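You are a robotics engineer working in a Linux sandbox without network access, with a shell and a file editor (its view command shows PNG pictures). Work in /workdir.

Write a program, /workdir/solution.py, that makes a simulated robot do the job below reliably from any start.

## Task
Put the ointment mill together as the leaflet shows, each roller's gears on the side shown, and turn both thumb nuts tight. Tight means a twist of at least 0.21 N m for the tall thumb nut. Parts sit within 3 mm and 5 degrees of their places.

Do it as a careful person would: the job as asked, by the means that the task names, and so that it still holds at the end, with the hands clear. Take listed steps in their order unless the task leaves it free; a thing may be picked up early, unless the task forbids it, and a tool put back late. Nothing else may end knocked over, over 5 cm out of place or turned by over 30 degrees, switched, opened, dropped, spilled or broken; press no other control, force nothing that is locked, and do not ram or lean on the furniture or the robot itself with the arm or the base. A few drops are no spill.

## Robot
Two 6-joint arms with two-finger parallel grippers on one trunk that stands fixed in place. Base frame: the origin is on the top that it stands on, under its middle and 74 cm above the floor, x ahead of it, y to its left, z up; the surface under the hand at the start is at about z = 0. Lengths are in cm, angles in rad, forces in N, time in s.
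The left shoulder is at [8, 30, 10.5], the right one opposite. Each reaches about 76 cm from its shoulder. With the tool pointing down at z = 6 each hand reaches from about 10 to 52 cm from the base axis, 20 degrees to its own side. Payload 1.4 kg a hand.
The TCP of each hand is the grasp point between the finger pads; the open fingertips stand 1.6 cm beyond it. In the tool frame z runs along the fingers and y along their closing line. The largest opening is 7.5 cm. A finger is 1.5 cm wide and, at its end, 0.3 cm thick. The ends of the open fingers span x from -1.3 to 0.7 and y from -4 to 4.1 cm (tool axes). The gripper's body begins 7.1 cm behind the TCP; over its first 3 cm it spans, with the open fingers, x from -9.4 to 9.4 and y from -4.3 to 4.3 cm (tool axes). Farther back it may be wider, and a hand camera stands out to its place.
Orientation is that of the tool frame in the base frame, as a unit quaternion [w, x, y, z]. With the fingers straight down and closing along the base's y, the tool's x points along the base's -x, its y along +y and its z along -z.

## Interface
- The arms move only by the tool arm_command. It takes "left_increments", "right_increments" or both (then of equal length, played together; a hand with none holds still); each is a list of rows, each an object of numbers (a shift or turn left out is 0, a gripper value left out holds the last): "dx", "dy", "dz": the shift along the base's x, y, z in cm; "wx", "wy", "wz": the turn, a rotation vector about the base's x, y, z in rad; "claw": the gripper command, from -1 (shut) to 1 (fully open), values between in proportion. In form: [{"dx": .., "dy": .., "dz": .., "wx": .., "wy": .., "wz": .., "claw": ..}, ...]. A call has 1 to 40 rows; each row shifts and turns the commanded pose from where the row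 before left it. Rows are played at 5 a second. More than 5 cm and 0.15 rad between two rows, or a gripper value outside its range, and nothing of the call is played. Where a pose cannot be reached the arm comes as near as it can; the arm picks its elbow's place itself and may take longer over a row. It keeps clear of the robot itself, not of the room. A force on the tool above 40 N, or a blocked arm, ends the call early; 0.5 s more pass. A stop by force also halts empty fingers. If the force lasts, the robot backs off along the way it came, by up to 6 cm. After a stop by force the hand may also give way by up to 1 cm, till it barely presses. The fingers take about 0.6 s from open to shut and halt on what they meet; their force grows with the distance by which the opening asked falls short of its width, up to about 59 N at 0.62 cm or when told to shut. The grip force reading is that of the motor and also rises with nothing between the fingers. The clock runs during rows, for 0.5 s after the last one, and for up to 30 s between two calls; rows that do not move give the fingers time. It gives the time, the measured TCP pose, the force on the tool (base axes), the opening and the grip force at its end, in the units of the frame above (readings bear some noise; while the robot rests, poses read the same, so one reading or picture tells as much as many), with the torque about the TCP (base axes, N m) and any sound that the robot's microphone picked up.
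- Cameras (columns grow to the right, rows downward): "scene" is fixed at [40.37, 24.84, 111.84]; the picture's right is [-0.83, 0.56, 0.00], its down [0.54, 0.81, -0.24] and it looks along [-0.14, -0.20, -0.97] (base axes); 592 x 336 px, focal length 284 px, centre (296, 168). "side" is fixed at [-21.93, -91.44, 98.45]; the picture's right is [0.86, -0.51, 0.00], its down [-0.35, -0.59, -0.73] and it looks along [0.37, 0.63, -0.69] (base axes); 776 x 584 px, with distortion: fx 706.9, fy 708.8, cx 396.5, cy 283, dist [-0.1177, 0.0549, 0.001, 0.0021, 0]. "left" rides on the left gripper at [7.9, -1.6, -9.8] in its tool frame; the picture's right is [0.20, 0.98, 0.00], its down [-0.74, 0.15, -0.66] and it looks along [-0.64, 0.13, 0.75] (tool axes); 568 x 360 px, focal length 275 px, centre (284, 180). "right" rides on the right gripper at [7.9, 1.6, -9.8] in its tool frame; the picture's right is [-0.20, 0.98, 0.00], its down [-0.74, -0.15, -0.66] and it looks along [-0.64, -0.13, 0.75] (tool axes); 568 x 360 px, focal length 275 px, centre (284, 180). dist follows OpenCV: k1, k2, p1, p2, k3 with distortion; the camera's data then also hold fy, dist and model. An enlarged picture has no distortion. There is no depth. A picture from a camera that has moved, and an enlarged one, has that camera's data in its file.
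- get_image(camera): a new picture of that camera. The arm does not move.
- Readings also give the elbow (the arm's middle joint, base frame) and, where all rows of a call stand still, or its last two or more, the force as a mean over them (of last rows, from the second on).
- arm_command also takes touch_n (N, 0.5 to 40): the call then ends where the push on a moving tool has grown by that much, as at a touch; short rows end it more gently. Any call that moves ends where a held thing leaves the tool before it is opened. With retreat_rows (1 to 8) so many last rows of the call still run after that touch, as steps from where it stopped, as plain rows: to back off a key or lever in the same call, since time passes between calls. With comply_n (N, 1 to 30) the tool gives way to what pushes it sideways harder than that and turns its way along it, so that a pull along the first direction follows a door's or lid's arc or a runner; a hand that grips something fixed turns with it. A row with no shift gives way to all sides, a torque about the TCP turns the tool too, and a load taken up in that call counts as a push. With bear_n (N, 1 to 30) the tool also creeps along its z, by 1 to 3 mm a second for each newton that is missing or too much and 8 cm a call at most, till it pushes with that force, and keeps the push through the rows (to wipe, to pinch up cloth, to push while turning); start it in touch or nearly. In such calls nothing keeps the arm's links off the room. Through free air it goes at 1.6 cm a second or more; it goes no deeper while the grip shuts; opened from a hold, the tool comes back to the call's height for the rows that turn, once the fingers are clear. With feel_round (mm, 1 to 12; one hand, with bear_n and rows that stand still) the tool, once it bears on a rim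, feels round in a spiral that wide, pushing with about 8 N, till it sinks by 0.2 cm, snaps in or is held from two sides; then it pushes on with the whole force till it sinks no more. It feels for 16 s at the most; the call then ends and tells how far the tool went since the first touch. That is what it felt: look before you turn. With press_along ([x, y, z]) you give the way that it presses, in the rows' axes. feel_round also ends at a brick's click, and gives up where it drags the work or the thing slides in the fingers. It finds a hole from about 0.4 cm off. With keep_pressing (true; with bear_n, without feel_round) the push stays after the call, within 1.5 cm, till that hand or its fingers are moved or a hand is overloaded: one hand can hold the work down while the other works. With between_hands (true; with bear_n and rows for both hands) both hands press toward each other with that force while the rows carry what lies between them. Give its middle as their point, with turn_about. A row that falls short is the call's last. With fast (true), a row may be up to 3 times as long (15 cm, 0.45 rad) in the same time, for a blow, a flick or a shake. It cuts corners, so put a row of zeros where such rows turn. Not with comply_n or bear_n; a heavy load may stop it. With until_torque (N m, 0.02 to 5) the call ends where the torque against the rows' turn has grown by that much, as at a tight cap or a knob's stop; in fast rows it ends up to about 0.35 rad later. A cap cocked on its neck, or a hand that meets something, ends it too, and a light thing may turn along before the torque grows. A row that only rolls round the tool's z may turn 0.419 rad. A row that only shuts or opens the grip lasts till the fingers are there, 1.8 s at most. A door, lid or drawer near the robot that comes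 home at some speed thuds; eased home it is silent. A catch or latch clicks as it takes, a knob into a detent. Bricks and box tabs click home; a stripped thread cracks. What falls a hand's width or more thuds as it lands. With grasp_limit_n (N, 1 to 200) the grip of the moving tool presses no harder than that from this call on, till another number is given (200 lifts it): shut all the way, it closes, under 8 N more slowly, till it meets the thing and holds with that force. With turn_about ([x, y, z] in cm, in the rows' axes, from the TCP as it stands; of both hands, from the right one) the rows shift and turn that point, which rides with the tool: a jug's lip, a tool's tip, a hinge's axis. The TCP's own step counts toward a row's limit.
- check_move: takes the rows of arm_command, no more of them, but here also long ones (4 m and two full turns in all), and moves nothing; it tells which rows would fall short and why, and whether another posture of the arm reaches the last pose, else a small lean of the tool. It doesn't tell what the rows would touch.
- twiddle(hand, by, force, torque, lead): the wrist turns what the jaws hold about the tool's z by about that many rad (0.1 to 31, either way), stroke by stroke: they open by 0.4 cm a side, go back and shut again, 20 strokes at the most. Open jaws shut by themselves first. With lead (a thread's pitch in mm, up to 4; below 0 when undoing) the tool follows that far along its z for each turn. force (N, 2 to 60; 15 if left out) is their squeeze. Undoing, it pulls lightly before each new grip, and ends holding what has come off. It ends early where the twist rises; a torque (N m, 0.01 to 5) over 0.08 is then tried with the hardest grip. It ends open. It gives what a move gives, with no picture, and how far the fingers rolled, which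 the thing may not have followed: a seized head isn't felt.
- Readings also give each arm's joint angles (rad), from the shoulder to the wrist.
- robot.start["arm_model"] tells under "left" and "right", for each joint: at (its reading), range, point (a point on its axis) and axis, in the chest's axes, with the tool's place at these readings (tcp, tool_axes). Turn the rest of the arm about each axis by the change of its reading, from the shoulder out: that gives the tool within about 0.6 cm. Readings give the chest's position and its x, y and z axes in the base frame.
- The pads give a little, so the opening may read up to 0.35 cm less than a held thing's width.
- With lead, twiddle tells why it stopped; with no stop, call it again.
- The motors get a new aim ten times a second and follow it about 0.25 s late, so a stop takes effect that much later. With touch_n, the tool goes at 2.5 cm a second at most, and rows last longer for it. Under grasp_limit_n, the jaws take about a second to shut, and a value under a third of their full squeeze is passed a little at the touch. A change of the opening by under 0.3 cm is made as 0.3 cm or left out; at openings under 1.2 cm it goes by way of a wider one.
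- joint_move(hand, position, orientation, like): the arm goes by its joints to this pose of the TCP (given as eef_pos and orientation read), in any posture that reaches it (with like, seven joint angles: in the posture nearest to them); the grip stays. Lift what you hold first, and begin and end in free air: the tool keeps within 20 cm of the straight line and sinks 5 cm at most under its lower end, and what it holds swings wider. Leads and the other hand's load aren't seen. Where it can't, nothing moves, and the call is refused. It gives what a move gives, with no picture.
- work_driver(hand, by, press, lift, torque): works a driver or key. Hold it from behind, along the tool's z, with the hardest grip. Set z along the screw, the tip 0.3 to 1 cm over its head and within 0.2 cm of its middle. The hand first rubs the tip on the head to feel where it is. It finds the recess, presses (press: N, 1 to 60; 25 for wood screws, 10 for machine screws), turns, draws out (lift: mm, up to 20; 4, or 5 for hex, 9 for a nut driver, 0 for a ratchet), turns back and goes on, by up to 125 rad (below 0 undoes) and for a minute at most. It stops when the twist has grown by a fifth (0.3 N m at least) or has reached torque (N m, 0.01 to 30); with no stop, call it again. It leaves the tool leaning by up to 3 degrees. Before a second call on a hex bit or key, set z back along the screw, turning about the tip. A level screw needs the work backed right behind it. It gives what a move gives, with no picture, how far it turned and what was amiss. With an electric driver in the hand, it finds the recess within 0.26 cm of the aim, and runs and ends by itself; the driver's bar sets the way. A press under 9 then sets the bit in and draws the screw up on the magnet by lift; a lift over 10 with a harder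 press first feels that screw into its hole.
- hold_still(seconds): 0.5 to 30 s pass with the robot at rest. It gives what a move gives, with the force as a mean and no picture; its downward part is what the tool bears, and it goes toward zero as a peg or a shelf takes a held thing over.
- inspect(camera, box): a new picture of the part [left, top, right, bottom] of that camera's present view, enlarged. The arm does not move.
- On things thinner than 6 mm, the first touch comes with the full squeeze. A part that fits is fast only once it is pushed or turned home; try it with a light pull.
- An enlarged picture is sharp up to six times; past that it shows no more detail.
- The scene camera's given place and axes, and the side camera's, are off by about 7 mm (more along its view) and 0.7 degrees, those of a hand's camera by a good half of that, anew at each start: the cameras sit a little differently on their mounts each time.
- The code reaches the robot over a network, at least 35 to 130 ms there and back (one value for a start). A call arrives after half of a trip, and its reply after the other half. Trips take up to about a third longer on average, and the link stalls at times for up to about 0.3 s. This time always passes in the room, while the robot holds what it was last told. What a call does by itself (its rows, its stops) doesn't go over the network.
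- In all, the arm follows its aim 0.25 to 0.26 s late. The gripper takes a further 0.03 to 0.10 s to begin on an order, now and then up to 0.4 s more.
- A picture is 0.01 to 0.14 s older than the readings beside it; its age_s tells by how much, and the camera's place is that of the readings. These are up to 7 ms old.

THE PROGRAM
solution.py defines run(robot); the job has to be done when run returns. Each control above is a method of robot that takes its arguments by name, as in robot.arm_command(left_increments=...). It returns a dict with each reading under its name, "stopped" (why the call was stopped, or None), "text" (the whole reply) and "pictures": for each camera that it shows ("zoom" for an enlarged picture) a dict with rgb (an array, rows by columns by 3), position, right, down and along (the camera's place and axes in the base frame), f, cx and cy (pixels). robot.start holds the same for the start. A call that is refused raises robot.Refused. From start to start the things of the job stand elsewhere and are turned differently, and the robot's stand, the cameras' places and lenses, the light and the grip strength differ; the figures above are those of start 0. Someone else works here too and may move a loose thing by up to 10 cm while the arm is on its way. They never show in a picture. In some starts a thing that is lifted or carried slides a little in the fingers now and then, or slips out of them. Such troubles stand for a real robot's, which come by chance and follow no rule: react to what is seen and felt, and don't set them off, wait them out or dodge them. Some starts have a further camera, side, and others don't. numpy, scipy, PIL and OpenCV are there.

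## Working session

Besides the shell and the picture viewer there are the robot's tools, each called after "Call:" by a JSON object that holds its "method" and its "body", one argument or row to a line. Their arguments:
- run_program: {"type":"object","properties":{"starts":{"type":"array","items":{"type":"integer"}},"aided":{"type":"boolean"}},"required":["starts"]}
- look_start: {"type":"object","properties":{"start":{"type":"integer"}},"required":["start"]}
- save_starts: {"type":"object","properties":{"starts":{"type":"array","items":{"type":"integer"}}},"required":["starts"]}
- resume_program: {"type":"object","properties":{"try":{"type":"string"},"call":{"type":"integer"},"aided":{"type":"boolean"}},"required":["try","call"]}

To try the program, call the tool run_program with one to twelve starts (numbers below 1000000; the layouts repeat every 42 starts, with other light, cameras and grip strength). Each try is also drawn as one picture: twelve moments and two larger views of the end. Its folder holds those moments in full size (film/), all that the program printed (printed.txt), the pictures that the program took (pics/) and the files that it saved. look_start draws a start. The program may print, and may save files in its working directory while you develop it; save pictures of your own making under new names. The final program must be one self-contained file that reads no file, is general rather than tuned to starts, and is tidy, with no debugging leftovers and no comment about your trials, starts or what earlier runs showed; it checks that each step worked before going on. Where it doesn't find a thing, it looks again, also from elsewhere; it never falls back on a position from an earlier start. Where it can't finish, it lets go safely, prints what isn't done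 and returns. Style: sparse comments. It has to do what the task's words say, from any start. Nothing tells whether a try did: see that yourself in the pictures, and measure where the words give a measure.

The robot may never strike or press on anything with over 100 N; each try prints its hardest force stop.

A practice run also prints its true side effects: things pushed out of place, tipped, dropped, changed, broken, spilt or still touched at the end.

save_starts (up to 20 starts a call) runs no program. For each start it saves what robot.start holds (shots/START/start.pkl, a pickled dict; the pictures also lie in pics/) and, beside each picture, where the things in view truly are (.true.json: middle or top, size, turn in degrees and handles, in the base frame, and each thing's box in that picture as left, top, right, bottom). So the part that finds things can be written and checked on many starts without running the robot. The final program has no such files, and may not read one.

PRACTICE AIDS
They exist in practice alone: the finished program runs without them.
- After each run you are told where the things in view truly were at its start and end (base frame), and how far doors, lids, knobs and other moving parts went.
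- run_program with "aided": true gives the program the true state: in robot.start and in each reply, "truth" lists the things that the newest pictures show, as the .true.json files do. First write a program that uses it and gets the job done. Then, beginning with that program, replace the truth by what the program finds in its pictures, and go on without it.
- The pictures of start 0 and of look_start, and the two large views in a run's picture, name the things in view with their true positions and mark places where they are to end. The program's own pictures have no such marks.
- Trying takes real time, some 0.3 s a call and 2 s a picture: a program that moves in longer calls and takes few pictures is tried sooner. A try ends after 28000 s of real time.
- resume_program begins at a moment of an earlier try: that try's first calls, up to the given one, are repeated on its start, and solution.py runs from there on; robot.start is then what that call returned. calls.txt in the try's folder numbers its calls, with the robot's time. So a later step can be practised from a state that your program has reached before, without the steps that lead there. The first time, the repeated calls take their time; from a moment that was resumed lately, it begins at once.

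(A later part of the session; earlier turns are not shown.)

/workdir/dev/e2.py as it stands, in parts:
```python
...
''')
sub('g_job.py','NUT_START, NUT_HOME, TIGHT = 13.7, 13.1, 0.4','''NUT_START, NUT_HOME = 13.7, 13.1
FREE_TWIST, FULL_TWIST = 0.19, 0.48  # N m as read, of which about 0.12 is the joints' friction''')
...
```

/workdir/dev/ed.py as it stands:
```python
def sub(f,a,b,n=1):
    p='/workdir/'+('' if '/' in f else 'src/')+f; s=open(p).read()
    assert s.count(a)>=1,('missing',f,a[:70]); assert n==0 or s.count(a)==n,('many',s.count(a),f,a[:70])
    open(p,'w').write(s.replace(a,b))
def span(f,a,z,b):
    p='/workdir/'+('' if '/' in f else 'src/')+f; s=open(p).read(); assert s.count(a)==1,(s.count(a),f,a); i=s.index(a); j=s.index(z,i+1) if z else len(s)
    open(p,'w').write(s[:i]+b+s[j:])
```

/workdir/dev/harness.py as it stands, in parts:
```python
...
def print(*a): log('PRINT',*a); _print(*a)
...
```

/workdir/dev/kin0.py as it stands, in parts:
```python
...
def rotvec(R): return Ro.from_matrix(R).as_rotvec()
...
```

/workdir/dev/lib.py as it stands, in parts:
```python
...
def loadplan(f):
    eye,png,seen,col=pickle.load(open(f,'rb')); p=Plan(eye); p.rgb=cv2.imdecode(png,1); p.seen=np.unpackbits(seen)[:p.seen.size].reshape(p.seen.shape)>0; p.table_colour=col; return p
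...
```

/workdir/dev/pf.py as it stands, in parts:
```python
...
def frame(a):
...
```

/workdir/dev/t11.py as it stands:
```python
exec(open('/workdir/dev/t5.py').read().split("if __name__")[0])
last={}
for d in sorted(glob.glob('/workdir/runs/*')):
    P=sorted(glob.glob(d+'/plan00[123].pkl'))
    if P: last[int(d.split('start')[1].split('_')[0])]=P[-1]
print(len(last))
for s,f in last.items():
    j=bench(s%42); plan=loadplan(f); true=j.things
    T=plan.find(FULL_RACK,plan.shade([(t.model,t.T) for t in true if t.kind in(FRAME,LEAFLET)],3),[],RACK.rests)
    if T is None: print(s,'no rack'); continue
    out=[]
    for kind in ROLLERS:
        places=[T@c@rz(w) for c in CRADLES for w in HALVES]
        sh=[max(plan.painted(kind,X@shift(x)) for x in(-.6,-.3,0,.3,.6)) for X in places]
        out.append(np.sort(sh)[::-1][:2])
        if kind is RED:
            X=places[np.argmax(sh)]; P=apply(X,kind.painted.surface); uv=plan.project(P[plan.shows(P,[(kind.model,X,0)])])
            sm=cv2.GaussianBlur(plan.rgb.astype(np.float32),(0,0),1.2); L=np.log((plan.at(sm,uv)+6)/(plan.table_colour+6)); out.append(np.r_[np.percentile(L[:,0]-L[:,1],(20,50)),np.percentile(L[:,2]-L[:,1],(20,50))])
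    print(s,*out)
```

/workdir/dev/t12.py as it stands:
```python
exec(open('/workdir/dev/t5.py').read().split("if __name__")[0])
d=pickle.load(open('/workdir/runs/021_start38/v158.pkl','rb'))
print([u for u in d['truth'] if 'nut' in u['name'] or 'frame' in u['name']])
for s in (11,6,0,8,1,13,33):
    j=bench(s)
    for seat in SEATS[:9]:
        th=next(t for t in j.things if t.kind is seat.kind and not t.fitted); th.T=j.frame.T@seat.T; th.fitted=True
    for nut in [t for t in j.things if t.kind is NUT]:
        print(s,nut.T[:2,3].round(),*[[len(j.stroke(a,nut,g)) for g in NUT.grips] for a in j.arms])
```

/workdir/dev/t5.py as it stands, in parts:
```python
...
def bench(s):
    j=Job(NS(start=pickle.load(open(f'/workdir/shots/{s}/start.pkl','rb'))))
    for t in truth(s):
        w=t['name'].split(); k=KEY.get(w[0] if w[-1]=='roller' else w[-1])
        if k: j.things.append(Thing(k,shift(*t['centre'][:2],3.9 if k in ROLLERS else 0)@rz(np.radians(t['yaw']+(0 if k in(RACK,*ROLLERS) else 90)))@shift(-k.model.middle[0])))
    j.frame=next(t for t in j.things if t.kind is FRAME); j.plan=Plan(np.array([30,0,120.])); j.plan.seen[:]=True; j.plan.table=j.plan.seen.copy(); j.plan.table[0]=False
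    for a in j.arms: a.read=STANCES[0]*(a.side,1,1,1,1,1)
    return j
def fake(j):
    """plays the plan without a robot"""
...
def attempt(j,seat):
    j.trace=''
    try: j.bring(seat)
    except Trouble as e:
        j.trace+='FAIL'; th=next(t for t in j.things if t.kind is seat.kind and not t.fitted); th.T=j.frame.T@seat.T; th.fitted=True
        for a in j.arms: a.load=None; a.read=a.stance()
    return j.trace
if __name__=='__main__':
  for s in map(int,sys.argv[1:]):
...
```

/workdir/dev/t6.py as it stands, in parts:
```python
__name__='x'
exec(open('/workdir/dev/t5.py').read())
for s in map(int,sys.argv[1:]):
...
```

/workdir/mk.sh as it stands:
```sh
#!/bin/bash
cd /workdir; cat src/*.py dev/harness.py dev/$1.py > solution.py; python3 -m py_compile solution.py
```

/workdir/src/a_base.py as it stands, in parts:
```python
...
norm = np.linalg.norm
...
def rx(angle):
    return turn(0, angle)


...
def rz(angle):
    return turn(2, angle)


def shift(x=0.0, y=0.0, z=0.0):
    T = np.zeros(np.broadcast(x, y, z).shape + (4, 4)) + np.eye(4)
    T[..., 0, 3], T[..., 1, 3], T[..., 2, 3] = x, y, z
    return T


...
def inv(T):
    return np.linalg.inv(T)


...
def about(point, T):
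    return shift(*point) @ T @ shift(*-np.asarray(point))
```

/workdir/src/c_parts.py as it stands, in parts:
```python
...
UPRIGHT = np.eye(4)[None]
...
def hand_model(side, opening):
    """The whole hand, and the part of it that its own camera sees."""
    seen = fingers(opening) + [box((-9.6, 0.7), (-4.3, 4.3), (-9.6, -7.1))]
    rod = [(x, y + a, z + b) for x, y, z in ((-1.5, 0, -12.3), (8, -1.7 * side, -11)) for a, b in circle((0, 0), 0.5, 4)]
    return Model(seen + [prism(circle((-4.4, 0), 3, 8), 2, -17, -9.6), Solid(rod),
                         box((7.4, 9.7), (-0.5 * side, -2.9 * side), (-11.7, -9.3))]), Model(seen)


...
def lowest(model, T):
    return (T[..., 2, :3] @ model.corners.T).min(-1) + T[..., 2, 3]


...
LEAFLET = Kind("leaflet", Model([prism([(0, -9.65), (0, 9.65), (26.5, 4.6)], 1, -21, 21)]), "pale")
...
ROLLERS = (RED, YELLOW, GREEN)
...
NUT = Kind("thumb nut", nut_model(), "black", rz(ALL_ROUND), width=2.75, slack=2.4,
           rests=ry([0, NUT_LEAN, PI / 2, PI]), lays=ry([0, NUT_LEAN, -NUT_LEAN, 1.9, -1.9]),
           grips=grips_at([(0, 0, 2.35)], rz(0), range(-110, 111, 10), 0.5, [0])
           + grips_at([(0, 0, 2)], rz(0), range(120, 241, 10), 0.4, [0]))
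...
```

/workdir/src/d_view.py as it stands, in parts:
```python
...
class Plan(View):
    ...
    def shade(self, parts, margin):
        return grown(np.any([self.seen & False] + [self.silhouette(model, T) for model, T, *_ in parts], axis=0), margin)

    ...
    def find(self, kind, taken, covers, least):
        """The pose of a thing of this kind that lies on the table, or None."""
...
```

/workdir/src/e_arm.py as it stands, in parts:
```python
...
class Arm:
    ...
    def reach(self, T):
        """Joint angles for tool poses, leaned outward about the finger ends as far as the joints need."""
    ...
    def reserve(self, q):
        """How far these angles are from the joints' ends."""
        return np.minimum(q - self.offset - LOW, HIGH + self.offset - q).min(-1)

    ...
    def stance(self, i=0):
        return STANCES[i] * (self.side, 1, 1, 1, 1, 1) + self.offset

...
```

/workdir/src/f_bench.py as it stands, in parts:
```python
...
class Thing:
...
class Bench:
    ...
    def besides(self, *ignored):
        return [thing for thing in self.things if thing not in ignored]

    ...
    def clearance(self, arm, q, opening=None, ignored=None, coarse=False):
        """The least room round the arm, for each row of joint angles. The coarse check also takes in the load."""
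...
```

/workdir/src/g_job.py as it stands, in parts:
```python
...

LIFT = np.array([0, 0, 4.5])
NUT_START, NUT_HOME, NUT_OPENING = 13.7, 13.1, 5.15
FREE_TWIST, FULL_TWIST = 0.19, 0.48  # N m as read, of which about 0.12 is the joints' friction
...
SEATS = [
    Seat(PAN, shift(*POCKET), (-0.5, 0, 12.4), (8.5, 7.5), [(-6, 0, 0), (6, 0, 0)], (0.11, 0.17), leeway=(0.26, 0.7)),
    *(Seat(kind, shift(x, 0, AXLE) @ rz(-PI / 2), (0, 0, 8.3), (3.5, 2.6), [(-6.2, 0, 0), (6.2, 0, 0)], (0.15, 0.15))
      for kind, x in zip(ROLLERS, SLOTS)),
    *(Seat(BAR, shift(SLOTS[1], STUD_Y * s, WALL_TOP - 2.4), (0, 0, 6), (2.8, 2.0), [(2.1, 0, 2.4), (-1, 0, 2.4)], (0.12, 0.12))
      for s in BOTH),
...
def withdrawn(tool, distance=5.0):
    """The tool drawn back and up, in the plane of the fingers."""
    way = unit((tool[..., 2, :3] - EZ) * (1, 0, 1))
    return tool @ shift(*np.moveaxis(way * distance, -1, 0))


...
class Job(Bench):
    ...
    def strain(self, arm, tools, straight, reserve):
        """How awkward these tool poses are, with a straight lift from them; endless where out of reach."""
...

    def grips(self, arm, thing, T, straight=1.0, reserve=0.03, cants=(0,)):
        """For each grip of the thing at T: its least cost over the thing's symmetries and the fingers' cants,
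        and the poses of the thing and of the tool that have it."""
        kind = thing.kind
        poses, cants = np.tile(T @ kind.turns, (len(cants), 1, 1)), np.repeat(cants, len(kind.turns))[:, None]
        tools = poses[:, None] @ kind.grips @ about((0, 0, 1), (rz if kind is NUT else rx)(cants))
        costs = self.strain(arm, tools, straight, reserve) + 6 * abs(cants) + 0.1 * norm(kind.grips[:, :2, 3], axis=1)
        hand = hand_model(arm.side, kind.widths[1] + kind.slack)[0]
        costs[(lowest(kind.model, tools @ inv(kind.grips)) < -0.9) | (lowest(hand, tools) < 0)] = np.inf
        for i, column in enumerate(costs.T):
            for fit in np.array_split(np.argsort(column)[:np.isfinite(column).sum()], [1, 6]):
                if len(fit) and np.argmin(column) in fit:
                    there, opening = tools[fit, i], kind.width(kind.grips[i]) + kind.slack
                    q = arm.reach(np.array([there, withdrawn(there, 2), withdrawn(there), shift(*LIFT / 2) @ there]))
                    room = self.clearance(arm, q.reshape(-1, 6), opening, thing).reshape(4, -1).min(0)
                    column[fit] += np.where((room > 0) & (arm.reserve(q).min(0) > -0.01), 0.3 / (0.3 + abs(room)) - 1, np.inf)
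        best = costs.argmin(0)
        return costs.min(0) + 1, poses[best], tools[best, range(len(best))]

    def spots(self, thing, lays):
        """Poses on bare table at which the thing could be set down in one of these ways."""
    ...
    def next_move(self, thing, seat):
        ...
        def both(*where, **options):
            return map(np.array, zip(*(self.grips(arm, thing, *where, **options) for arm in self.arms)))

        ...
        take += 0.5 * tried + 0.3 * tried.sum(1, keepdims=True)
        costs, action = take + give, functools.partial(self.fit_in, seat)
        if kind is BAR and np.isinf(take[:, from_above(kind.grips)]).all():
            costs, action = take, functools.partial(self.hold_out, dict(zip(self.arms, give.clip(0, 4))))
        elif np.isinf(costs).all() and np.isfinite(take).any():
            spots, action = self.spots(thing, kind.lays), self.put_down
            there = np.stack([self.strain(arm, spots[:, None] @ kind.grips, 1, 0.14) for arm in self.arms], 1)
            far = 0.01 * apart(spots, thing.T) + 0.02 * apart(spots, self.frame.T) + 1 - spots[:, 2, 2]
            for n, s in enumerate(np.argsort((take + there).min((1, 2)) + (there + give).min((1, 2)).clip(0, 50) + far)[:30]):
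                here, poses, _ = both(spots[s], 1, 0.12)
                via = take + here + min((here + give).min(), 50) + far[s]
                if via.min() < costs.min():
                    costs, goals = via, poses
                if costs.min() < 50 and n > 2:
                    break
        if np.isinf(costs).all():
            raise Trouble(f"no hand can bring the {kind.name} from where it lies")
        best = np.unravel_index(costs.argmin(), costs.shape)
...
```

```bash
cd /workdir; cat > dev/t10.py <<'E'
src=open('/workdir/dev/t5.py').read().split("if __name")[0]; exec(src)
j=fake(bench(8))
j.things=[t for t in j.things if t.kind is not LEAFLET]+[Thing(LEAFLET,shift(65,10)@rz(0.05))]
for se in SEATS[:8]:
    th=next((t for t in j.things if t.kind is se.kind and not t.fitted),None)
    if th: th.T=j.frame.T@se.T; th.fitted=True
th=next(t for t in j.things if t.kind is NUT and not t.fitted); a=j.arms[0]
for f in sorted(glob.glob('/workdir/runs/035_start302/plan*.pkl'))[:6]:
    p=loadplan(f); T=p.find(NUT,p.shade([(t.model,t.T) for t in j.besides(th)],8),[],1.1); print(T[:3,3],T[:3,2])
    th.T=T
    for cants in((0,),(0,.2,-.2,.38,-.38)):
        poses=np.tile(T@NUT.turns,(len(cants),1,1)); c=np.repeat(cants,48)[:,None]
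        for R in (rz,rx):
            tools=(poses[:,None]@NUT.grips@about((0,0,1),R(c))).reshape(-1,4,4)
            s=j.strain(a,tools,1,.03); ok=np.isfinite(s); lo=lowest(hand_model(1,5.15)[0],tools)>0
            cl=j.clearance(a,a.reach(tools[ok&lo]),5.15,th) if (ok&lo).any() else np.array([-9])
            print('  ',len(cants),R.__name__,ok.sum(),(ok&lo).sum(),cl.max().round(2),end='')
    print()
E
OMP_NUM_THREADS=1 python3 dev/t10.py
```

```text
[66.36 36.03 -0.  ] [-0.  0.  1.]
   1 rz 96 24 -0.03   1 rx 96 24 -0.03   5 rz 491 130 0.99   5 rx 541 168 0.87
[66.24 37.59  0.74] [ 0.79 -0.5   0.35]
   1 rz 120 4 -0.17   1 rx 120 4 -0.17   5 rz 637 22 0.06   5 rx 704 24 0.41
[66.37 37.82  0.74] [ 0.79 -0.51  0.35]
   1 rz 121 4 -0.17   1 rx 121 4 -0.17   5 rz 641 22 0.06   5 rx 704 23 0.41
[66.37 37.82  0.74] [ 0.79 -0.5   0.35]
   1 rz 121 4 -0.17   1 rx 121 4 -0.17   5 rz 641 22 0.06   5 rx 705 23 0.41
[66.24 37.6   0.74] [ 0.79 -0.51  0.35]
   1 rz 120 4 -0.17   1 rx 120 4 -0.17   5 rz 636 22 0.06   5 rx 703 24 0.41
[66.24 37.59  0.74] [ 0.77 -0.53  0.35]
   1 rz 120 4 -0.17   1 rx 120 4 -0.17   5 rz 646 23 0.06   5 rx 701 23 0.41
```

```bash
cd /workdir/dev; cat > e1.py <<'E'
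from ed import *
sub('g_job.py','reserve=0.03, cants=(0,)):','reserve=0.03, cants=UPRIGHT):')
sub('g_job.py','''np.repeat(cants, len(kind.turns))[:, None]
        tools = poses[:, None] @ kind.grips @ about((0, 0, 1), (rz if kind is NUT else rx)(cants))
        costs = self.strain(arm, tools, straight, reserve) + 6 * abs(cants) + 0.1 * norm(kind.grips[:, :2, 3], axis=1)
''','''np.repeat(cants, len(kind.turns), axis=0)
        tools = poses[:, None] @ kind.grips @ about((0, 0, 1), cants[:, None])
        costs = self.strain(arm, tools, straight, reserve) + 0.1 * norm(kind.grips[:, :2, 3], axis=1)
        costs += 6 * norm(rotvec(cants), axis=1, keepdims=True)
''')
sub('g_job.py','''        kind = thing.kind
        square = kind in ROLLERS or any(arm.load for arm in self.arms) or (kind is NUT and abs(thing.T[2, 2]) > 0.7)
        take, sources, tools = both(thing.T, cants=(0,) if square else (0, 0.2, -0.2, 0.38, -0.38))
''','''        kind, held = thing.kind, any(arm.load for arm in self.arms)
        square = held or kind in ROLLERS or (kind is NUT and abs(thing.T[2, 2]) > 0.7)
        take, sources, tools = both(thing.T, cants=UPRIGHT if square else (rz if kind is NUT else rx)(CANTS))
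        if np.isinf(take).all() and not held:
            take, sources, tools = both(thing.T, cants=np.vstack(rx(CANTS)[:, None] @ rz(CANTS)))
''')
sub('g_job.py','''LIFT = np.array([0, 0, 4.5])
''','''LIFT, CANTS = np.array([0, 0, 4.5]), np.array([0, 0.2, -0.2, 0.38, -0.38])
''')
E
python3 e1.py; cat >> t10.py <<'E'
    t0=time.time(); j.tried.clear(); th.fitted=False; print(attempt(j,SEATS[8]),round(time.time()-t0,1)); th.fitted=False
    for x in j.arms: x.read=x.stance()
E
OMP_NUM_THREADS=1 python3 t10.py | grep -v " rz "; cd ..; ./mk.sh x2
```

```text
[66.36 36.03 -0.  ] [-0.  0.  1.]
/l40 2.6
[66.24 37.59  0.74] [ 0.79 -0.5   0.35]
FAIL 5.0
[66.38 37.83  0.74] [ 0.78 -0.51  0.35]
FAIL 3.9
[66.37 37.82  0.74] [ 0.79 -0.51  0.35]
FAIL 5.3
[66.38 37.84  0.74] [ 0.78 -0.51  0.35]
FAIL 4.6
[66.24 37.59  0.74] [ 0.76 -0.54  0.35]
FAIL 4.7
```

```bash
cd /workdir/dev; sed -n '1,7p' t10.py > t11.py; cat >> t11.py <<'E'
f=sorted(glob.glob('/workdir/runs/035_start302/plan*.pkl'))[1]
p=loadplan(f); T=th.T=p.find(NUT,p.shade([(t.model,t.T) for t in j.besides(th)],8),[],1.1)
C=np.vstack(rx(CANTS)[:,None]@rz(CANTS))
print(j.grips(a,th,T,cants=C)[0])
poses=np.tile(T@NUT.turns,(len(C),1,1)); c=np.repeat(C,48,axis=0)
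tools=(poses[:,None]@NUT.grips@about((0,0,1),c[:,None])); l1=lowest(NUT.model,tools@inv(NUT.grips)).ravel(); tools=tools.reshape(-1,4,4)
ok=np.isfinite(j.strain(a,tools,1,.03))&(lowest(hand_model(1,5.15)[0],tools)>0)&(l1>-.9); X=tools[ok]; print(len(X))
q=a.reach(np.array([X,withdrawn(X,2),withdrawn(X),shift(*LIFT/2)@X]))
for op in(5.15,4.2):
    cl=j.clearance(a,q.reshape(-1,6),op,th).reshape(4,-1); b=np.argsort(-cl.min(0))[:3]; print(cl[:,b].T,a.reserve(q)[:,b].T,X[b,:3,2])
E
OMP_NUM_THREADS=1 python3 t11.py
```

```text
[4.36  inf  inf  inf  inf  inf  inf  inf  inf  inf  inf  inf  inf  inf  inf  inf  inf  inf  inf  inf  inf  inf  inf  inf  inf  inf  inf  inf  inf  inf  inf  inf  inf  inf  inf
 3.26]
115
[[0.41 1.42 2.27 0.86]
 [0.34 1.73 2.3  1.23]
 [0.31 1.91 2.3  1.24]] [[0.34 0.34 0.32 0.26]
 [0.53 0.55 0.55 0.47]
 [0.15 0.13 0.07 0.02]] [[ 0.65 -0.37 -0.66]
 [ 0.71 -0.27 -0.65]
 [ 0.61 -0.43 -0.66]]
[[0.6  0.86 1.24 0.6 ]
 [0.59 0.95 1.45 0.62]
 [0.47 1.87 2.3  1.31]] [[0.34 0.35 0.36 0.25]
 [0.27 0.28 0.27 0.17]
 [0.34 0.34 0.32 0.26]] [[ 0.66 -0.12 -0.74]
 [ 0.64 -0.18 -0.74]
 [ 0.65 -0.37 -0.66]]
```

```bash
cd /workdir/dev; sed -n '1,10p' t11.py > t12.py; cat >> t12.py <<'E'
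old=j.grips
def g(arm,thing,T,*x,**k):
    r=old(arm,thing,T,*x,**k)
    if arm is a: print(T[:3,3].round(),T[:3,2].round(1),np.flatnonzero(np.isfinite(r[0])))
    return r
j.grips=g
print(attempt(j,SEATS[8]))
E
OMP_NUM_THREADS=1 python3 t12.py | cut -c1-120 | head -14
```

```text
[66. 38.  1.] [ 0.8 -0.5  0.4] [35]
[35.  4. 14.] [0. 0. 1.] [ 2  3  4  5  6  7  8  9 13 14 15 16 17]
[37. -8.  1.] [ 0.3 -0.9  0.4] [3]
[33. -7.  1.] [ 0.2 -0.9  0.4] [3 4]
[28. -4.  1.] [ 0.3 -0.9  0.4] [1 2 3 4]
[ 32. -15.   1.] [ 0.4 -0.8  0.4] [0 1 2]
[36. -8.  1.] [ 0.8 -0.5  0.4] [0 1 2 3]
[ 35. -14.   1.] [ 0.7 -0.6  0.4] [0 1 2]
[15. 10.  1.] [-0.7 -0.6  0.4] [ 1  2  3  4 17 18 19 20]
[ 24. -11.   1.] [ 0.7 -0.6  0.4] [0 1 2 3 4]
[12.  7.  1.] [ 0.9 -0.3  0.4] [0 1 2 3 4 5]
[ 25. -19.   1.] [ 0.4 -0.8  0.4] [0 1 2]
[16.  7.  1.] [-0.3 -0.9  0.4] [0 1 2 3 4 5 6 7]
[27. -9.  1.] [ 0.9 -0.3  0.4] [0 1 2 3 4 5]
```

```bash
cd /workdir/dev; cat > e1.py <<'E'
from ed import *
sub('g_job.py','''            for n, s in enumerate(np.argsort((take + there).min((1, 2)) + (there + give).min((1, 2)).clip(0, 50) + far)[:30]):
''','''            rough = (take + there).min((1, 2)) + (there + give).min((1, 2)).clip(0, 50) + far
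            for n in range(40):
                s = rough.argmin()
                rough[s] = np.inf
                rough += 4 * (spots[:, 2, :3] @ spots[s, 2, :3] > 0.99)  # other ways of lying get their turn
''')
E
python3 e1.py; export OMP_NUM_THREADS=1; python3 t10.py | grep -v " rz "; (python3 t5.py 0 2 4 6 8 10 12 14 16 18 20 > /tmp/o1 &); python3 t5.py 1 3 5 7 9 11 13 15 17 19 21 > /tmp/o2; sleep 10; cat /tmp/o1 /tmp/o2 | cut -c1-150
```

```text
[66.36 36.03 -0.  ] [-0.  0.  1.]
/l40 2.7
[66.24 37.59  0.74] [ 0.79 -0.5   0.35]
/l11_//l22_r40 13.1
[66.38 37.83  0.74] [ 0.78 -0.51  0.35]
/l11_l32_l50 11.5
[66.37 37.82  0.74] [ 0.79 -0.5   0.35]
/l13_l25_r40 11.7
[66.35 37.79  0.74] [ 0.79 -0.51  0.35]
/l11_l34_r40 10.1
[66.39 37.84  0.74] [ 0.78 -0.52  0.35]
/l11_l25_r40 12.8
0 [30.  5.] 11s pan:r20 red:l21 yel:l55 gre:l45 bar:r40 bar:r20 hop:r0l20 nut:l20 nut:l30 chu:r30
2 [30. 15.] 9s pan:r30 red:l21 yel:l48 gre:l45 bar:l40 bar:r40 hop:l50 nut:l20 nut:l20 chu:r20l30
4 [30.  5.] 12s pan:r20 red:l21 yel:l54 gre:l45 bar:r0l20 bar:r20 hop:r30 nut:l20 nut:l30 chu:r30
6 [30. -5.] 10s pan:r10 red:l25 yel:l55 gre:l45 bar:r40 bar:r20 hop:r20 nut:l20 nut:r30 chu:r20r10
8 [30. 10.] 15s pan:r0r20 red:l21 yel:l55 gre:l45 bar:r30l20 bar:r30 hop:r30 nut:l30 nut:l20 chu:r30
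10 [30. 15.] 11s pan:r30 red:l21 yel:l48 gre:l45 bar:l50 bar:r10l10 hop:l10 nut:l20 nut:l20 chu:l10l20
12 [30.  5.] 11s pan:r10 red:l21 yel:l55 gre:l45 bar://r40 bar:/r20 hop:r30 nut:l20 nut:l20 chu:r10r10
14 [30.  5.] 11s pan:r20 red:l21 yel:l55 gre:l45 bar:r40 bar://r20 hop:r30 nut:l20 nut:l20 chu:l40r10
16 [30. 15.] 11s pan:r20 red:l21 yel:l48 gre:l45 bar:r0l30 bar:r40 hop:l20 nut:l20 nut:l20 chu:r30
18 [30.  5.] 9s pan:r20 red:l21 yel:l55 gre:l45 bar:r40 bar:l50 hop:r30 nut:l20 nut:l30 chu:r30
20 [30. 10.] 12s pan:r20 red:l21 yel:l55 gre:l45 bar:r0l20 bar:r30 hop:r30 nut:l30 nut:l20 chu:r30r0
1 [30. 15.] 12s pan:r30 red:l21 yel:l48 gre:l45 bar:l10 bar:r40 hop:l20 nut:l20 nut:l20 chu:r20l30
3 [30.  5.] 9s pan:r20 red:l21 yel:l55 gre:l45 bar://l50 bar:r30 hop:r30 nut:l20 nut:l30 chu:r30
5 [30.  5.] 11s pan:r20 red:l21 yel:l55 gre:l45 bar:r20l10 bar:r20 hop:r30 nut:l20 nut:l30 chu:r30
7 [30.  5.] 10s pan:r20 red:l21 yel:l55 gre:l45 bar:r20l20 bar:r20 hop:r30 nut:l20 nut:l20 chu:r30
9 [30. -5.] 12s pan:r0r20 red:l25 yel:l55 gre:l58 bar:r20 bar:/r20 hop:r20 nut:l20 nut:l30 chu:r10r10
11 [ 30. -15.] 8s pan:/r10 red:l33 yel:l55 gre:l46 bar:r20 bar:r30 hop:r10 nut:l40 nut:r20 chu:r30
13 [25. 10.] 12s pan:r20 red:l18 yel:l54 gre:l45 bar:r20l10 bar:r20 hop:l20 nut:l20 nut:l20 chu:l0
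15 [ 30. -15.] 12s pan:r0r10 red:r21 yel:l55 gre:r45 bar:r10 bar:r30r10 hop:r10 nut:l30 nut:l50 chu:r10r30
17 [ 30. -15.] 8s pan:/r20 red:l33 yel:l55 gre:l46 bar:r20 bar:r10 hop:r10 nut:r20 nut:r20 chu:r20
19 [30. -5.] 11s pan:r20 red:l21 yel:l55 gre:r45 bar:r20 bar:r10r10 hop://r20 nut:l20 nut:l30 chu:r20r10
21 [30. 15.] 15s pan:r0l10 red:l21 yel:l48 gre:l45 bar:r0l20 bar:r40 hop:r40 nut:l20 nut:l30 chu:r10
```

```bash
cd /workdir; ./mk.sh x2
```

```text
(no output)
```

Call:
{"method": "resume_program", "body": {
  "try": "034_start302",
  "call": 695,
  "aided": true
}}

```text
start 302: the program ran to its end; ended at 1815 s after 294 calls; force stops 0; side effects: none; picture: runs/036_start302/film.png
truly, at the start (base frame, cm): drip pan middle [14.5, -8.0, 0.9], turned -75.0 degrees; outlet chute middle [47.2, -10.7, 3.3], turned -75.0 degrees; feed hopper middle [24.9, -30.3, 1.9], turned 46.0 degrees; bearing bar middle [58.5, -34.8, 1.8], turned -129.0 degrees; bearing bar middle [40.2, -27.3, 1.8], turned -128.0 degrees; red geared roller middle [34.2, 33.7, 3.9], turned -1.0 degrees; yellow geared roller middle [33.3, 41.2, 3.9], turned -1.0 degrees; green geared roller middle [33.2, 26.2, 3.9], turned -1.0 degrees; tall thumb nut middle [58.8, 40.3, 1.5], turned 29.0 degrees; tall thumb nut middle [45.0, 48.2, 1.5], turned 179.0 degrees; roller draining rack middle [33.3, 36.2, 2.3], turned -1.0 degrees; batch label box middle [69.9, -48.0, 2.5], turned -102.0 degrees; ointment mill frame middle [30.4, 10.0, 7.2], turned -90.0 degrees
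truly, at the end (base frame, cm): drip pan middle [32.7, 10.0, 3.9], turned 91.0 degrees; outlet chute middle [23.6, 9.9, 6.3], turned -90.0 degrees; feed hopper middle [35.0, 10.1, 12.6], turned 90.0 degrees; bearing bar middle [33.0, 16.3, 10.9], turned -90.0 degrees; bearing bar middle [32.9, 3.7, 10.9], turned -90.0 degrees; red geared roller middle [37.1, 9.1, 8.5], turned -90.0 degrees; yellow geared roller middle [33.0, 9.9, 8.5], turned -90.0 degrees; green geared roller middle [28.7, 9.9, 8.5], turned -90.0 degrees; tall thumb nut middle [35.0, 3.8, 14.6], turned 50.0 degrees; tall thumb nut middle [35.0, 16.3, 14.6], turned 101.0 degrees
```

```bash
cd /workdir; ./tr 36; cat src/*.py > solution.py; python3 -m py_compile solution.py; rm -rf dev/src_037; cp -r src dev/src_037; wc solution.py
```

```text
302: 
 1792 11581 94052 solution.py
```

Call:
{"method": "run_program", "body": {
  "starts": [312,313,314,315,316,317,318,319,320,321,322,323]
}}

```text
start 312: the program ran to its end; ended at 1869 s after 1044 calls; force stops 0; side effects: none; picture: runs/037_start312/film.png
truly, at the start (base frame, cm): drip pan middle [23.6, -14.5, 0.9], turned -173.0 degrees; outlet chute middle [41.5, -17.2, 3.3], turned -91.0 degrees; feed hopper middle [20.7, -34.0, 1.9], turned 94.0 degrees; bearing bar middle [42.5, -37.4, 1.8], turned -90.0 degrees; bearing bar middle [52.4, -8.8, 1.8], turned -167.0 degrees; red geared roller middle [34.9, 28.8, 3.9], turned -20.0 degrees; yellow geared roller middle [36.6, 36.1, 3.9], turned -20.0 degrees; green geared roller middle [31.5, 22.0, 3.9], turned -20.0 degrees; tall thumb nut middle [30.4, 52.3, 1.5], turned -72.0 degrees; tall thumb nut middle [54.1, 45.3, 1.5], turned 91.0 degrees; roller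 draining rack middle [34.9, 31.4, 2.3], turned -20.0 degrees; ointment mill frame middle [30.4, 5.0, 7.2], turned -90.0 degrees; leaflet middle [66.3, 5.0, 13.3], turned -90.0 degrees; batch label box middle [69.9, -53.0, 2.5], turned -102.0 degrees
truly, at the end (base frame, cm): drip pan middle [32.6, 4.8, 3.9], turned -90.0 degrees; outlet chute middle [23.6, 4.9, 6.3], turned -90.0 degrees; feed hopper middle [35.1, 5.1, 12.6], turned -90.0 degrees; bearing bar middle [32.9, 11.2, 10.9], turned -90.0 degrees; bearing bar middle [32.9, -1.2, 10.9], turned -90.0 degrees; red geared roller middle [37.1, 4.1, 8.5], turned -90.0 degrees; yellow geared roller middle [33.0, 4.9, 8.5], turned -90.0 degrees; green geared roller middle [28.7, 4.9, 8.5], turned -90.0 degrees; tall thumb nut middle [35.0, -1.2, 14.6], turned 170.0 degrees; tall thumb nut middle [35.0, 11.3, 14.6], turned 19.0 degrees
The mill is put together and both thumb nuts are tight.

start 313: the program ran to its end; ended at 1610 s after 876 calls; force stops 0; side effects: none; picture: runs/037_start313/film.png
truly, at the start (base frame, cm): drip pan middle [40.7, -25.1, 0.9], turned -151.0 degrees; outlet chute middle [55.3, -47.4, 3.3], turned 104.0 degrees; feed hopper middle [21.5, -37.9, 1.9], turned 175.0 degrees; bearing bar middle [16.9, -52.2, 1.8], turned 24.0 degrees; bearing bar middle [42.0, -45.9, 1.8], turned 14.0 degrees; red geared roller middle [30.9, 19.4, 3.9], turned -14.0 degrees; yellow geared roller middle [31.8, 26.9, 3.9], turned -14.0 degrees; green geared roller middle [28.2, 12.3, 3.9], turned -14.0 degrees; tall thumb nut middle [46.0, 15.0, 1.5], turned -53.0 degrees; tall thumb nut middle [41.8, 42.5, 1.5], turned -67.0 degrees; roller draining rack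 middle [30.6, 22.0, 2.3], turned -14.0 degrees; ointment mill frame middle [30.4, -5.0, 7.2], turned -90.0 degrees; cream base tub middle [69.9, 55.0, 7.0], turned -78.0 degrees; leaflet middle [61.1, -9.3, 13.3], turned -88.0 degrees
truly, at the end (base frame, cm): drip pan middle [32.5, -4.9, 3.9], turned -90.0 degrees; outlet chute middle [23.6, -5.0, 6.3], turned -90.0 degrees; feed hopper middle [35.0, -4.9, 12.6], turned -90.0 degrees; bearing bar middle [32.9, -11.2, 10.9], turned -90.0 degrees; bearing bar middle [32.9, 1.3, 10.9], turned -90.0 degrees; red geared roller middle [37.0, -5.8, 8.5], turned -90.0 degrees; yellow geared roller middle [32.9, -5.0, 8.5], turned -90.0 degrees; green geared roller middle [28.8, -4.9, 8.5], turned -90.0 degrees; tall thumb nut middle [35.0, 1.2, 14.6], turned -104.0 degrees; tall thumb nut middle [35.0, -11.3, 14.6], turned 176.0 degrees
The mill is put together and both thumb nuts are tight.

start 314: the program ran to its end; ended at 2002 s after 1074 calls; force stops 0; side effects: none; picture: runs/037_start314/film.png
truly, at the start (base frame, cm): drip pan middle [37.5, -12.6, 0.9], turned 175.0 degrees; outlet chute middle [59.9, -19.3, 3.3], turned 104.0 degrees; feed hopper middle [18.1, -11.1, 1.9], turned -175.0 degrees; bearing bar middle [29.4, -36.2, 1.8], turned 144.0 degrees; bearing bar middle [40.3, -31.6, 1.8], turned -173.0 degrees; red geared roller middle [25.5, 39.0, 3.9], turned -1.0 degrees; yellow geared roller middle [24.7, 46.5, 3.9], turned -1.0 degrees; green geared roller middle [24.5, 31.5, 3.9], turned -1.0 degrees; tall thumb nut middle [27.9, 23.0, 1.5], turned 2.0 degrees; tall thumb nut middle [40.5, 27.6, 1.5], turned 10.0 degrees; leaflet middle [58.2, 17.9, 13.3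], turned -98.0 degrees; roller draining rack middle [24.6, 41.5, 2.3], turned -1.0 degrees; ointment mill frame middle [30.4, 10.0, 7.2], turned -90.0 degrees; batch label box middle [69.9, -48.0, 2.5], turned -102.0 degrees
truly, at the end (base frame, cm): drip pan middle [32.7, 10.1, 3.9], turned -90.0 degrees; outlet chute middle [23.6, 10.1, 6.3], turned -90.0 degrees; feed hopper middle [35.0, 10.1, 12.6], turned -91.0 degrees; bearing bar middle [32.9, 16.2, 10.9], turned -91.0 degrees; bearing bar middle [32.9, 3.8, 10.9], turned -91.0 degrees; red geared roller middle [37.1, 9.0, 8.5], turned -90.0 degrees; yellow geared roller middle [32.9, 10.0, 8.5], turned -90.0 degrees; green geared roller middle [28.7, 10.1, 8.5], turned -90.0 degrees; tall thumb nut middle [35.0, 16.2, 14.6], turned -106.0 degrees; tall thumb nut middle [35.0, 3.7, 14.6], turned -68.0 degrees; roller draining rack middle [24.6, 41.5, 2.3], turned -1.0 degrees
The mill is put together and both thumb nuts are tight.

start 315: the program ran to its end; ended at 1835 s after 1010 calls; force stops 0; side effects: none; picture: runs/037_start315/film.png
truly, at the start (base frame, cm): drip pan middle [14.4, -6.1, 0.9], turned -100.0 degrees; outlet chute middle [37.2, -9.2, 3.3], turned 154.0 degrees; feed hopper middle [22.9, -30.9, 1.9], turned -62.0 degrees; bearing bar middle [35.6, -23.0, 1.8], turned 20.0 degrees; bearing bar middle [54.7, -18.2, 1.8], turned -37.0 degrees; red geared roller middle [39.1, 40.7, 3.9], turned 13.0 degrees; yellow geared roller middle [36.6, 47.8, 3.9], turned 13.0 degrees; green geared roller middle [39.9, 33.2, 3.9], turned 13.0 degrees; tall thumb nut middle [36.9, 63.9, 1.5], turned -168.0 degrees; tall thumb nut middle [52.1, 57.7, 1.5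], turned 146.0 degrees; roller draining rack middle [37.7, 42.9, 2.3], turned 13.0 degrees; ointment mill frame middle [30.4, 15.0, 7.2], turned -90.0 degrees; leaflet middle [64.8, 13.4, 13.3], turned -88.0 degrees; batch label box middle [69.9, -43.0, 2.5], turned -102.0 degrees
truly, at the end (base frame, cm): drip pan middle [32.8, 14.9, 3.9], turned -90.0 degrees; outlet chute middle [23.6, 15.1, 6.3], turned -90.0 degrees; feed hopper middle [35.1, 15.1, 12.6], turned 90.0 degrees; bearing bar middle [33.0, 8.8, 10.9], turned -90.0 degrees; bearing bar middle [32.9, 21.2, 10.9], turned -90.0 degrees; red geared roller middle [37.2, 14.0, 8.5], turned -90.0 degrees; yellow geared roller middle [33.0, 14.9, 8.5], turned -90.0 degrees; green geared roller middle [28.7, 14.9, 8.5], turned -90.0 degrees; tall thumb nut middle [35.0, 8.7, 14.6], turned 27.0 degrees; tall thumb nut middle [35.0, 21.3, 14.6], turned 68.0 degrees
The mill is put together and both thumb nuts are tight.

start 316: the program ran to its end; ended at 1601 s after 901 calls; force stops 0; side effects: none; picture: runs/037_start316/film.png
truly, at the start (base frame, cm): drip pan middle [25.1, -17.5, 0.9], turned 67.0 degrees; outlet chute middle [42.6, -15.0, 3.3], turned -87.0 degrees; feed hopper middle [27.1, -38.2, 1.9], turned -42.0 degrees; bearing bar middle [36.0, -11.6, 1.8], turned -172.0 degrees; bearing bar middle [47.7, -31.1, 1.8], turned 139.0 degrees; red geared roller middle [29.3, 32.1, 3.9], turned -3.0 degrees; yellow geared roller middle [28.9, 39.6, 3.9], turned -3.0 degrees; green geared roller middle [28.0, 24.7, 3.9], turned -3.0 degrees; tall thumb nut middle [25.6, 57.5, 1.5], turned 97.0 degrees; tall thumb nut middle [55.0, 38.1, 1.5], turned -112.0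 degrees; roller draining rack middle [28.6, 34.6, 2.3], turned -3.0 degrees; ointment mill frame middle [30.4, 5.0, 7.2], turned -90.0 degrees; leaflet middle [62.3, -1.8, 13.3], turned -97.0 degrees; batch label box middle [69.9, -53.0, 2.5], turned -102.0 degrees
truly, at the end (base frame, cm): drip pan middle [32.7, 5.0, 3.9], turned 89.0 degrees; outlet chute middle [23.6, 5.0, 6.3], turned -90.0 degrees; feed hopper middle [35.0, 5.0, 12.6], turned 90.0 degrees; bearing bar middle [32.9, -1.3, 10.9], turned -90.0 degrees; bearing bar middle [32.9, 11.2, 10.9], turned -91.0 degrees; red geared roller middle [37.0, 4.0, 8.5], turned -90.0 degrees; yellow geared roller middle [33.0, 5.1, 8.5], turned -90.0 degrees; green geared roller middle [28.6, 5.1, 8.5], turned -90.0 degrees; tall thumb nut middle [35.0, -1.3, 14.6], turned -45.0 degrees; tall thumb nut middle [35.0, 11.2, 14.6], turned -180.0 degrees; roller draining rack middle [28.6, 34.5, 2.3], turned -3.0 degrees
The mill is put together and both thumb nuts are tight.

start 317: the program ran to its end; ended at 1464 s after 824 calls; force stops 0; side effects: none; picture: runs/037_start317/film.png
truly, at the start (base frame, cm): drip pan middle [27.7, -27.5, 0.9], turned 138.0 degrees; outlet chute middle [50.8, -35.6, 3.3], turned 98.0 degrees; feed hopper middle [31.4, -54.6, 1.9], turned -136.0 degrees; bearing bar middle [43.4, -33.3, 1.8], turned 173.0 degrees; bearing bar middle [51.4, -51.1, 1.8], turned -142.0 degrees; red geared roller middle [36.7, 19.9, 3.9], turned -3.0 degrees; yellow geared roller middle [36.1, 27.4, 3.9], turned -3.0 degrees; green geared roller middle [35.5, 12.5, 3.9], turned -3.0 degrees; tall thumb nut middle [51.2, 42.5, 1.5], turned 77.0 degrees; tall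 thumb nut middle [49.1, 12.2, 1.5], turned 110.0 degrees; roller draining rack middle [35.9, 22.4, 2.3], turned -3.0 degrees; ointment mill frame middle [30.4, -5.0, 7.2], turned -90.0 degrees; leaflet middle [67.0, -7.8, 13.3], turned -90.0 degrees; cream base tub middle [69.9, 55.0, 7.0], turned -78.0 degrees
truly, at the end (base frame, cm): drip pan middle [32.7, -5.0, 3.9], turned -91.0 degrees; outlet chute middle [23.6, -4.9, 6.3], turned -90.0 degrees; feed hopper middle [35.0, -5.0, 12.6], turned -89.0 degrees; bearing bar middle [32.8, 1.3, 10.9], turned -90.0 degrees; bearing bar middle [32.9, -11.2, 10.9], turned -90.0 degrees; red geared roller middle [37.0, -6.0, 8.5], turned -90.0 degrees; yellow geared roller middle [32.9, -5.1, 8.5], turned -90.0 degrees; green geared roller middle [28.7, -5.0, 8.5], turned -90.0 degrees; tall thumb nut middle [35.0, 1.3, 14.6], turned -32.0 degrees; tall thumb nut middle [35.0, -11.2, 14.6], turned 50.0 degrees
The mill is put together and both thumb nuts are tight.

start 318: the program ran to its end; ended at 1746 s after 971 calls; force stops 0; side effects: none; picture: runs/037_start318/film.png
truly, at the start (base frame, cm): drip pan middle [26.1, -7.4, 0.9], turned -50.0 degrees; outlet chute middle [47.5, -2.7, 3.3], turned 49.0 degrees; feed hopper middle [48.3, -28.9, 1.9], turned 142.0 degrees; bearing bar middle [36.6, -21.9, 1.8], turned -2.0 degrees; bearing bar middle [30.9, -25.6, 1.8], turned -155.0 degrees; red geared roller middle [31.8, 39.5, 3.9], turned 32.0 degrees; yellow geared roller middle [27.0, 45.4, 3.9], turned 32.0 degrees; green geared roller middle [35.0, 32.7, 3.9], turned 32.0 degrees; tall thumb nut middle [46.6, 22.3, 1.5], turned 11.0 degrees; tall thumb nut middle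 [58.4, 52.0, 1.5], turned -14.0 degrees; roller draining rack middle [29.7, 41.1, 2.3], turned 32.0 degrees; batch label box middle [69.9, -43.0, 2.5], turned -102.0 degrees; ointment mill frame middle [30.4, 15.0, 7.2], turned -90.0 degrees
truly, at the end (base frame, cm): drip pan middle [32.6, 15.2, 3.9], turned -90.0 degrees; outlet chute middle [23.5, 15.0, 6.3], turned -90.0 degrees; feed hopper middle [35.0, 15.1, 12.6], turned -89.0 degrees; bearing bar middle [32.9, 21.2, 10.9], turned -90.0 degrees; bearing bar middle [33.0, 8.8, 10.9], turned -90.0 degrees; red geared roller middle [37.0, 14.2, 8.5], turned -90.0 degrees; yellow geared roller middle [33.0, 15.0, 8.5], turned -90.0 degrees; green geared roller middle [28.7, 15.0, 8.5], turned -90.0 degrees; tall thumb nut middle [35.0, 8.8, 14.6], turned -22.0 degrees; tall thumb nut middle [35.0, 21.3, 14.6], turned -87.0 degrees; roller draining rack middle [29.7, 41.2, 2.3], turned 32.0 degrees
The mill is put together and both thumb nuts are tight.

start 319: the program ran to its end; ended at 1770 s after 916 calls; force stops 0; side effects: none; picture: runs/037_start319/film.png
truly, at the start (base frame, cm): drip pan middle [17.1, -10.7, 0.9], turned -113.0 degrees; outlet chute middle [36.7, -12.7, 3.3], turned -62.0 degrees; feed hopper middle [24.7, -27.8, 1.9], turned -28.0 degrees; bearing bar middle [52.1, -0.2, 1.8], turned -20.0 degrees; bearing bar middle [44.0, -35.0, 1.8], turned 151.0 degrees; red geared roller middle [36.1, 45.3, 3.9], turned 21.0 degrees; yellow geared roller middle [32.6, 52.0, 3.9], turned 21.0 degrees; green geared roller middle [37.9, 38.0, 3.9], turned 21.0 degrees; tall thumb nut middle [54.8, 49.3, 1.5], turned 177.0 degrees; tall thumb nut middle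 [25.0, 27.6, 1.5], turned 180.0 degrees; roller draining rack middle [34.4, 47.3, 2.3], turned 21.0 degrees; batch label box middle [69.9, -43.0, 2.5], turned -102.0 degrees; ointment mill frame middle [30.4, 15.0, 7.2], turned -90.0 degrees
truly, at the end (base frame, cm): drip pan middle [32.7, 15.2, 3.9], turned -90.0 degrees; outlet chute middle [23.5, 15.0, 6.3], turned -90.0 degrees; feed hopper middle [35.1, 14.9, 12.6], turned 90.0 degrees; bearing bar middle [32.9, 21.3, 10.9], turned -90.0 degrees; bearing bar middle [32.9, 8.7, 10.9], turned -90.0 degrees; red geared roller middle [37.1, 14.2, 8.5], turned -90.0 degrees; yellow geared roller middle [33.0, 15.1, 8.5], turned -90.0 degrees; green geared roller middle [28.7, 14.9, 8.5], turned -90.0 degrees; tall thumb nut middle [35.0, 21.2, 14.6], turned 48.0 degrees; tall thumb nut middle [35.0, 8.7, 14.6], turned 174.0 degrees
The mill is put together and both thumb nuts are tight.

start 320: the program ran to its end; ended at 1682 s after 938 calls; force stops 0; side effects: none; picture: runs/037_start320/film.png
truly, at the start (base frame, cm): drip pan middle [35.6, -41.6, 0.9], turned -87.0 degrees; outlet chute middle [50.4, -22.6, 3.3], turned -98.0 degrees; feed hopper middle [16.4, -47.1, 1.9], turned -13.0 degrees; bearing bar middle [38.9, -62.1, 1.8], turned 8.0 degrees; bearing bar middle [58.9, -42.2, 1.8], turned -118.0 degrees; red geared roller middle [30.3, 7.3, 3.9], turned 7.0 degrees; yellow geared roller middle [28.6, 14.6, 3.9], turned 7.0 degrees; green geared roller middle [30.3, -0.3, 3.9], turned 7.0 degrees; tall thumb nut middle [42.4, 20.9, 1.5], turned 71.0 degrees; tall thumb nut middle [18.4, 26.6, 1.5], turned -143.0 degrees; ointment mill frame middle [30.4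, -15.0, 7.2], turned -90.0 degrees; roller draining rack middle [29.1, 9.6, 2.3], turned 7.0 degrees; leaflet middle [66.3, -15.0, 13.3], turned -90.0 degrees; cream base tub middle [69.9, 45.0, 7.0], turned -78.0 degrees
truly, at the end (base frame, cm): drip pan middle [32.7, -15.1, 3.9], turned 91.0 degrees; outlet chute middle [23.6, -15.0, 6.3], turned -90.0 degrees; feed hopper middle [35.0, -14.9, 12.6], turned -90.0 degrees; bearing bar middle [32.9, -21.2, 10.9], turned -90.0 degrees; bearing bar middle [32.9, -8.7, 10.9], turned -90.0 degrees; red geared roller middle [37.1, -16.0, 8.5], turned -90.0 degrees; yellow geared roller middle [32.9, -15.0, 8.5], turned -90.0 degrees; green geared roller middle [28.7, -15.0, 8.5], turned -90.0 degrees; tall thumb nut middle [35.0, -8.7, 14.6], turned -3.0 degrees; tall thumb nut middle [35.0, -21.2, 14.6], turned 40.0 degrees
The mill is put together and both thumb nuts are tight.

start 321: the program ran to its end; ended at 1905 s after 1005 calls; force stops 0; side effects: none; picture: runs/037_start321/film.png
truly, at the start (base frame, cm): drip pan middle [23.8, -3.1, 0.9], turned -64.0 degrees; outlet chute middle [47.0, -2.8, 3.3], turned -90.0 degrees; feed hopper middle [31.9, -19.3, 1.9], turned -143.0 degrees; bearing bar middle [59.6, -12.0, 1.8], turned 90.0 degrees; bearing bar middle [33.4, -32.7, 1.8], turned 65.0 degrees; red geared roller middle [27.4, 39.7, 3.9], turned -14.0 degrees; yellow geared roller middle [28.3, 47.2, 3.9], turned -14.0 degrees; green geared roller middle [24.8, 32.6, 3.9], turned -14.0 degrees; tall thumb nut middle [42.7, 27.1, 1.5], turned 138.0 degrees; tall thumb nut middle [45.3, 41.8, 1.5], turned 58.0 degrees; ointment mill frame middle [30.4, 15.0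, 7.2], turned -90.0 degrees; roller draining rack middle [27.1, 42.2, 2.3], turned -14.0 degrees; leaflet middle [64.2, 21.0, 13.3], turned -86.0 degrees; batch label box middle [69.9, -43.0, 2.5], turned -102.0 degrees
truly, at the end (base frame, cm): drip pan middle [32.7, 15.1, 3.9], turned -89.0 degrees; outlet chute middle [47.0, -2.8, 3.3], turned -90.0 degrees; feed hopper middle [35.1, 14.9, 12.6], turned -90.0 degrees; bearing bar middle [32.9, 8.7, 10.9], turned -89.0 degrees; bearing bar middle [32.9, 21.2, 10.9], turned -91.0 degrees; red geared roller middle [37.1, 14.0, 8.5], turned -90.0 degrees; yellow geared roller middle [32.9, 15.0, 8.5], turned -90.0 degrees; green geared roller middle [28.7, 15.1, 8.5], turned -90.0 degrees; tall thumb nut middle [35.3, 17.1, 11.7], turned -142.0 degrees; tall thumb nut middle [35.0, 21.3, 14.6], turned -8.0 degrees; roller draining rack middle [27.1, 42.3, 2.3], turned -14.0 degrees
Gave up: no thumb nut is to be seen. Not done: thumb nut, chute.

start 322: the program ran to its end; ended at 1503 s after 817 calls; force stops 0; side effects: none; picture: runs/037_start322/film.png
truly, at the start (base frame, cm): drip pan middle [28.3, -21.8, 0.9], turned -85.0 degrees; outlet chute middle [46.9, -28.7, 3.3], turned -165.0 degrees; feed hopper middle [27.2, -35.6, 1.9], turned 4.0 degrees; bearing bar middle [61.0, -44.3, 1.8], turned -104.0 degrees; bearing bar middle [19.4, -47.2, 1.8], turned -17.0 degrees; red geared roller middle [43.8, 17.1, 3.9], turned -19.0 degrees; yellow geared roller middle [45.4, 24.5, 3.9], turned -19.0 degrees; green geared roller middle [40.5, 10.3, 3.9], turned -19.0 degrees; tall thumb nut middle [32.9, 40.3, 1.5], turned -26.0 degrees; tall thumb nut middle [28.0,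 8.1, 1.5], turned 85.0 degrees; roller draining rack middle [43.8, 19.7, 2.3], turned -19.0 degrees; ointment mill frame middle [30.4, -5.0, 7.2], turned -90.0 degrees; leaflet middle [66.3, -5.0, 13.3], turned -90.0 degrees; cream base tub middle [69.9, 55.0, 7.0], turned -78.0 degrees
truly, at the end (base frame, cm): drip pan middle [32.8, -5.1, 3.9], turned -90.0 degrees; outlet chute middle [23.6, -4.9, 6.3], turned -90.0 degrees; feed hopper middle [35.1, -5.0, 12.6], turned 90.0 degrees; bearing bar middle [32.9, 1.3, 10.9], turned -90.0 degrees; bearing bar middle [32.9, -11.2, 10.9], turned -90.0 degrees; red geared roller middle [37.0, -5.9, 8.5], turned -90.0 degrees; yellow geared roller middle [32.9, -5.1, 8.5], turned -90.0 degrees; green geared roller middle [28.6, -5.0, 8.5], turned -90.0 degrees; tall thumb nut middle [35.0, -11.2, 14.6], turned -138.0 degrees; tall thumb nut middle [35.0, 1.3, 14.6], turned 93.0 degrees
The mill is put together and both thumb nuts are tight.

start 323: the program ran to its end; ended at 1652 s after 862 calls; force stops 0; side effects: none; picture: runs/037_start323/film.png
truly, at the start (base frame, cm): drip pan middle [22.6, -31.5, 0.9], turned 87.0 degrees; outlet chute middle [44.9, -33.7, 3.3], turned 8.0 degrees; feed hopper middle [16.1, -53.4, 1.9], turned -53.0 degrees; bearing bar middle [37.8, -50.0, 1.8], turned 5.0 degrees; bearing bar middle [45.9, -44.9, 1.8], turned -48.0 degrees; red geared roller middle [26.2, 8.1, 3.9], turned -34.0 degrees; yellow geared roller middle [29.6, 14.9, 3.9], turned -34.0 degrees; green geared roller middle [21.3, 2.4, 3.9], turned -34.0 degrees; tall thumb nut middle [43.0, 17.7, 1.5], turned 132.0 degrees; tall thumb nut middle [39.3, 31.9, 1.5], turned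 103.0 degrees; ointment mill frame middle [30.4, -15.0, 7.2], turned -90.0 degrees; roller draining rack middle [26.8, 10.7, 2.3], turned -34.0 degrees; leaflet middle [66.6, -14.7, 13.3], turned -91.0 degrees; cream base tub middle [69.9, 45.0, 7.0], turned -78.0 degrees
truly, at the end (base frame, cm): drip pan middle [32.6, -14.9, 3.9], turned -90.0 degrees; outlet chute middle [23.6, -14.9, 6.3], turned -90.0 degrees; feed hopper middle [35.0, -14.9, 12.6], turned 89.0 degrees; bearing bar middle [32.9, -8.7, 10.9], turned -90.0 degrees; bearing bar middle [32.9, -21.3, 10.9], turned -91.0 degrees; red geared roller middle [37.1, -16.0, 8.5], turned -90.0 degrees; yellow geared roller middle [33.0, -14.9, 8.5], turned -90.0 degrees; green geared roller middle [28.7, -14.9, 8.5], turned -90.0 degrees; tall thumb nut middle [35.0, -8.7, 14.6], turned 42.0 degrees; tall thumb nut middle [35.0, -21.2, 14.6], turned 49.0 degrees
The mill is put together and both thumb nuts are tight.
```

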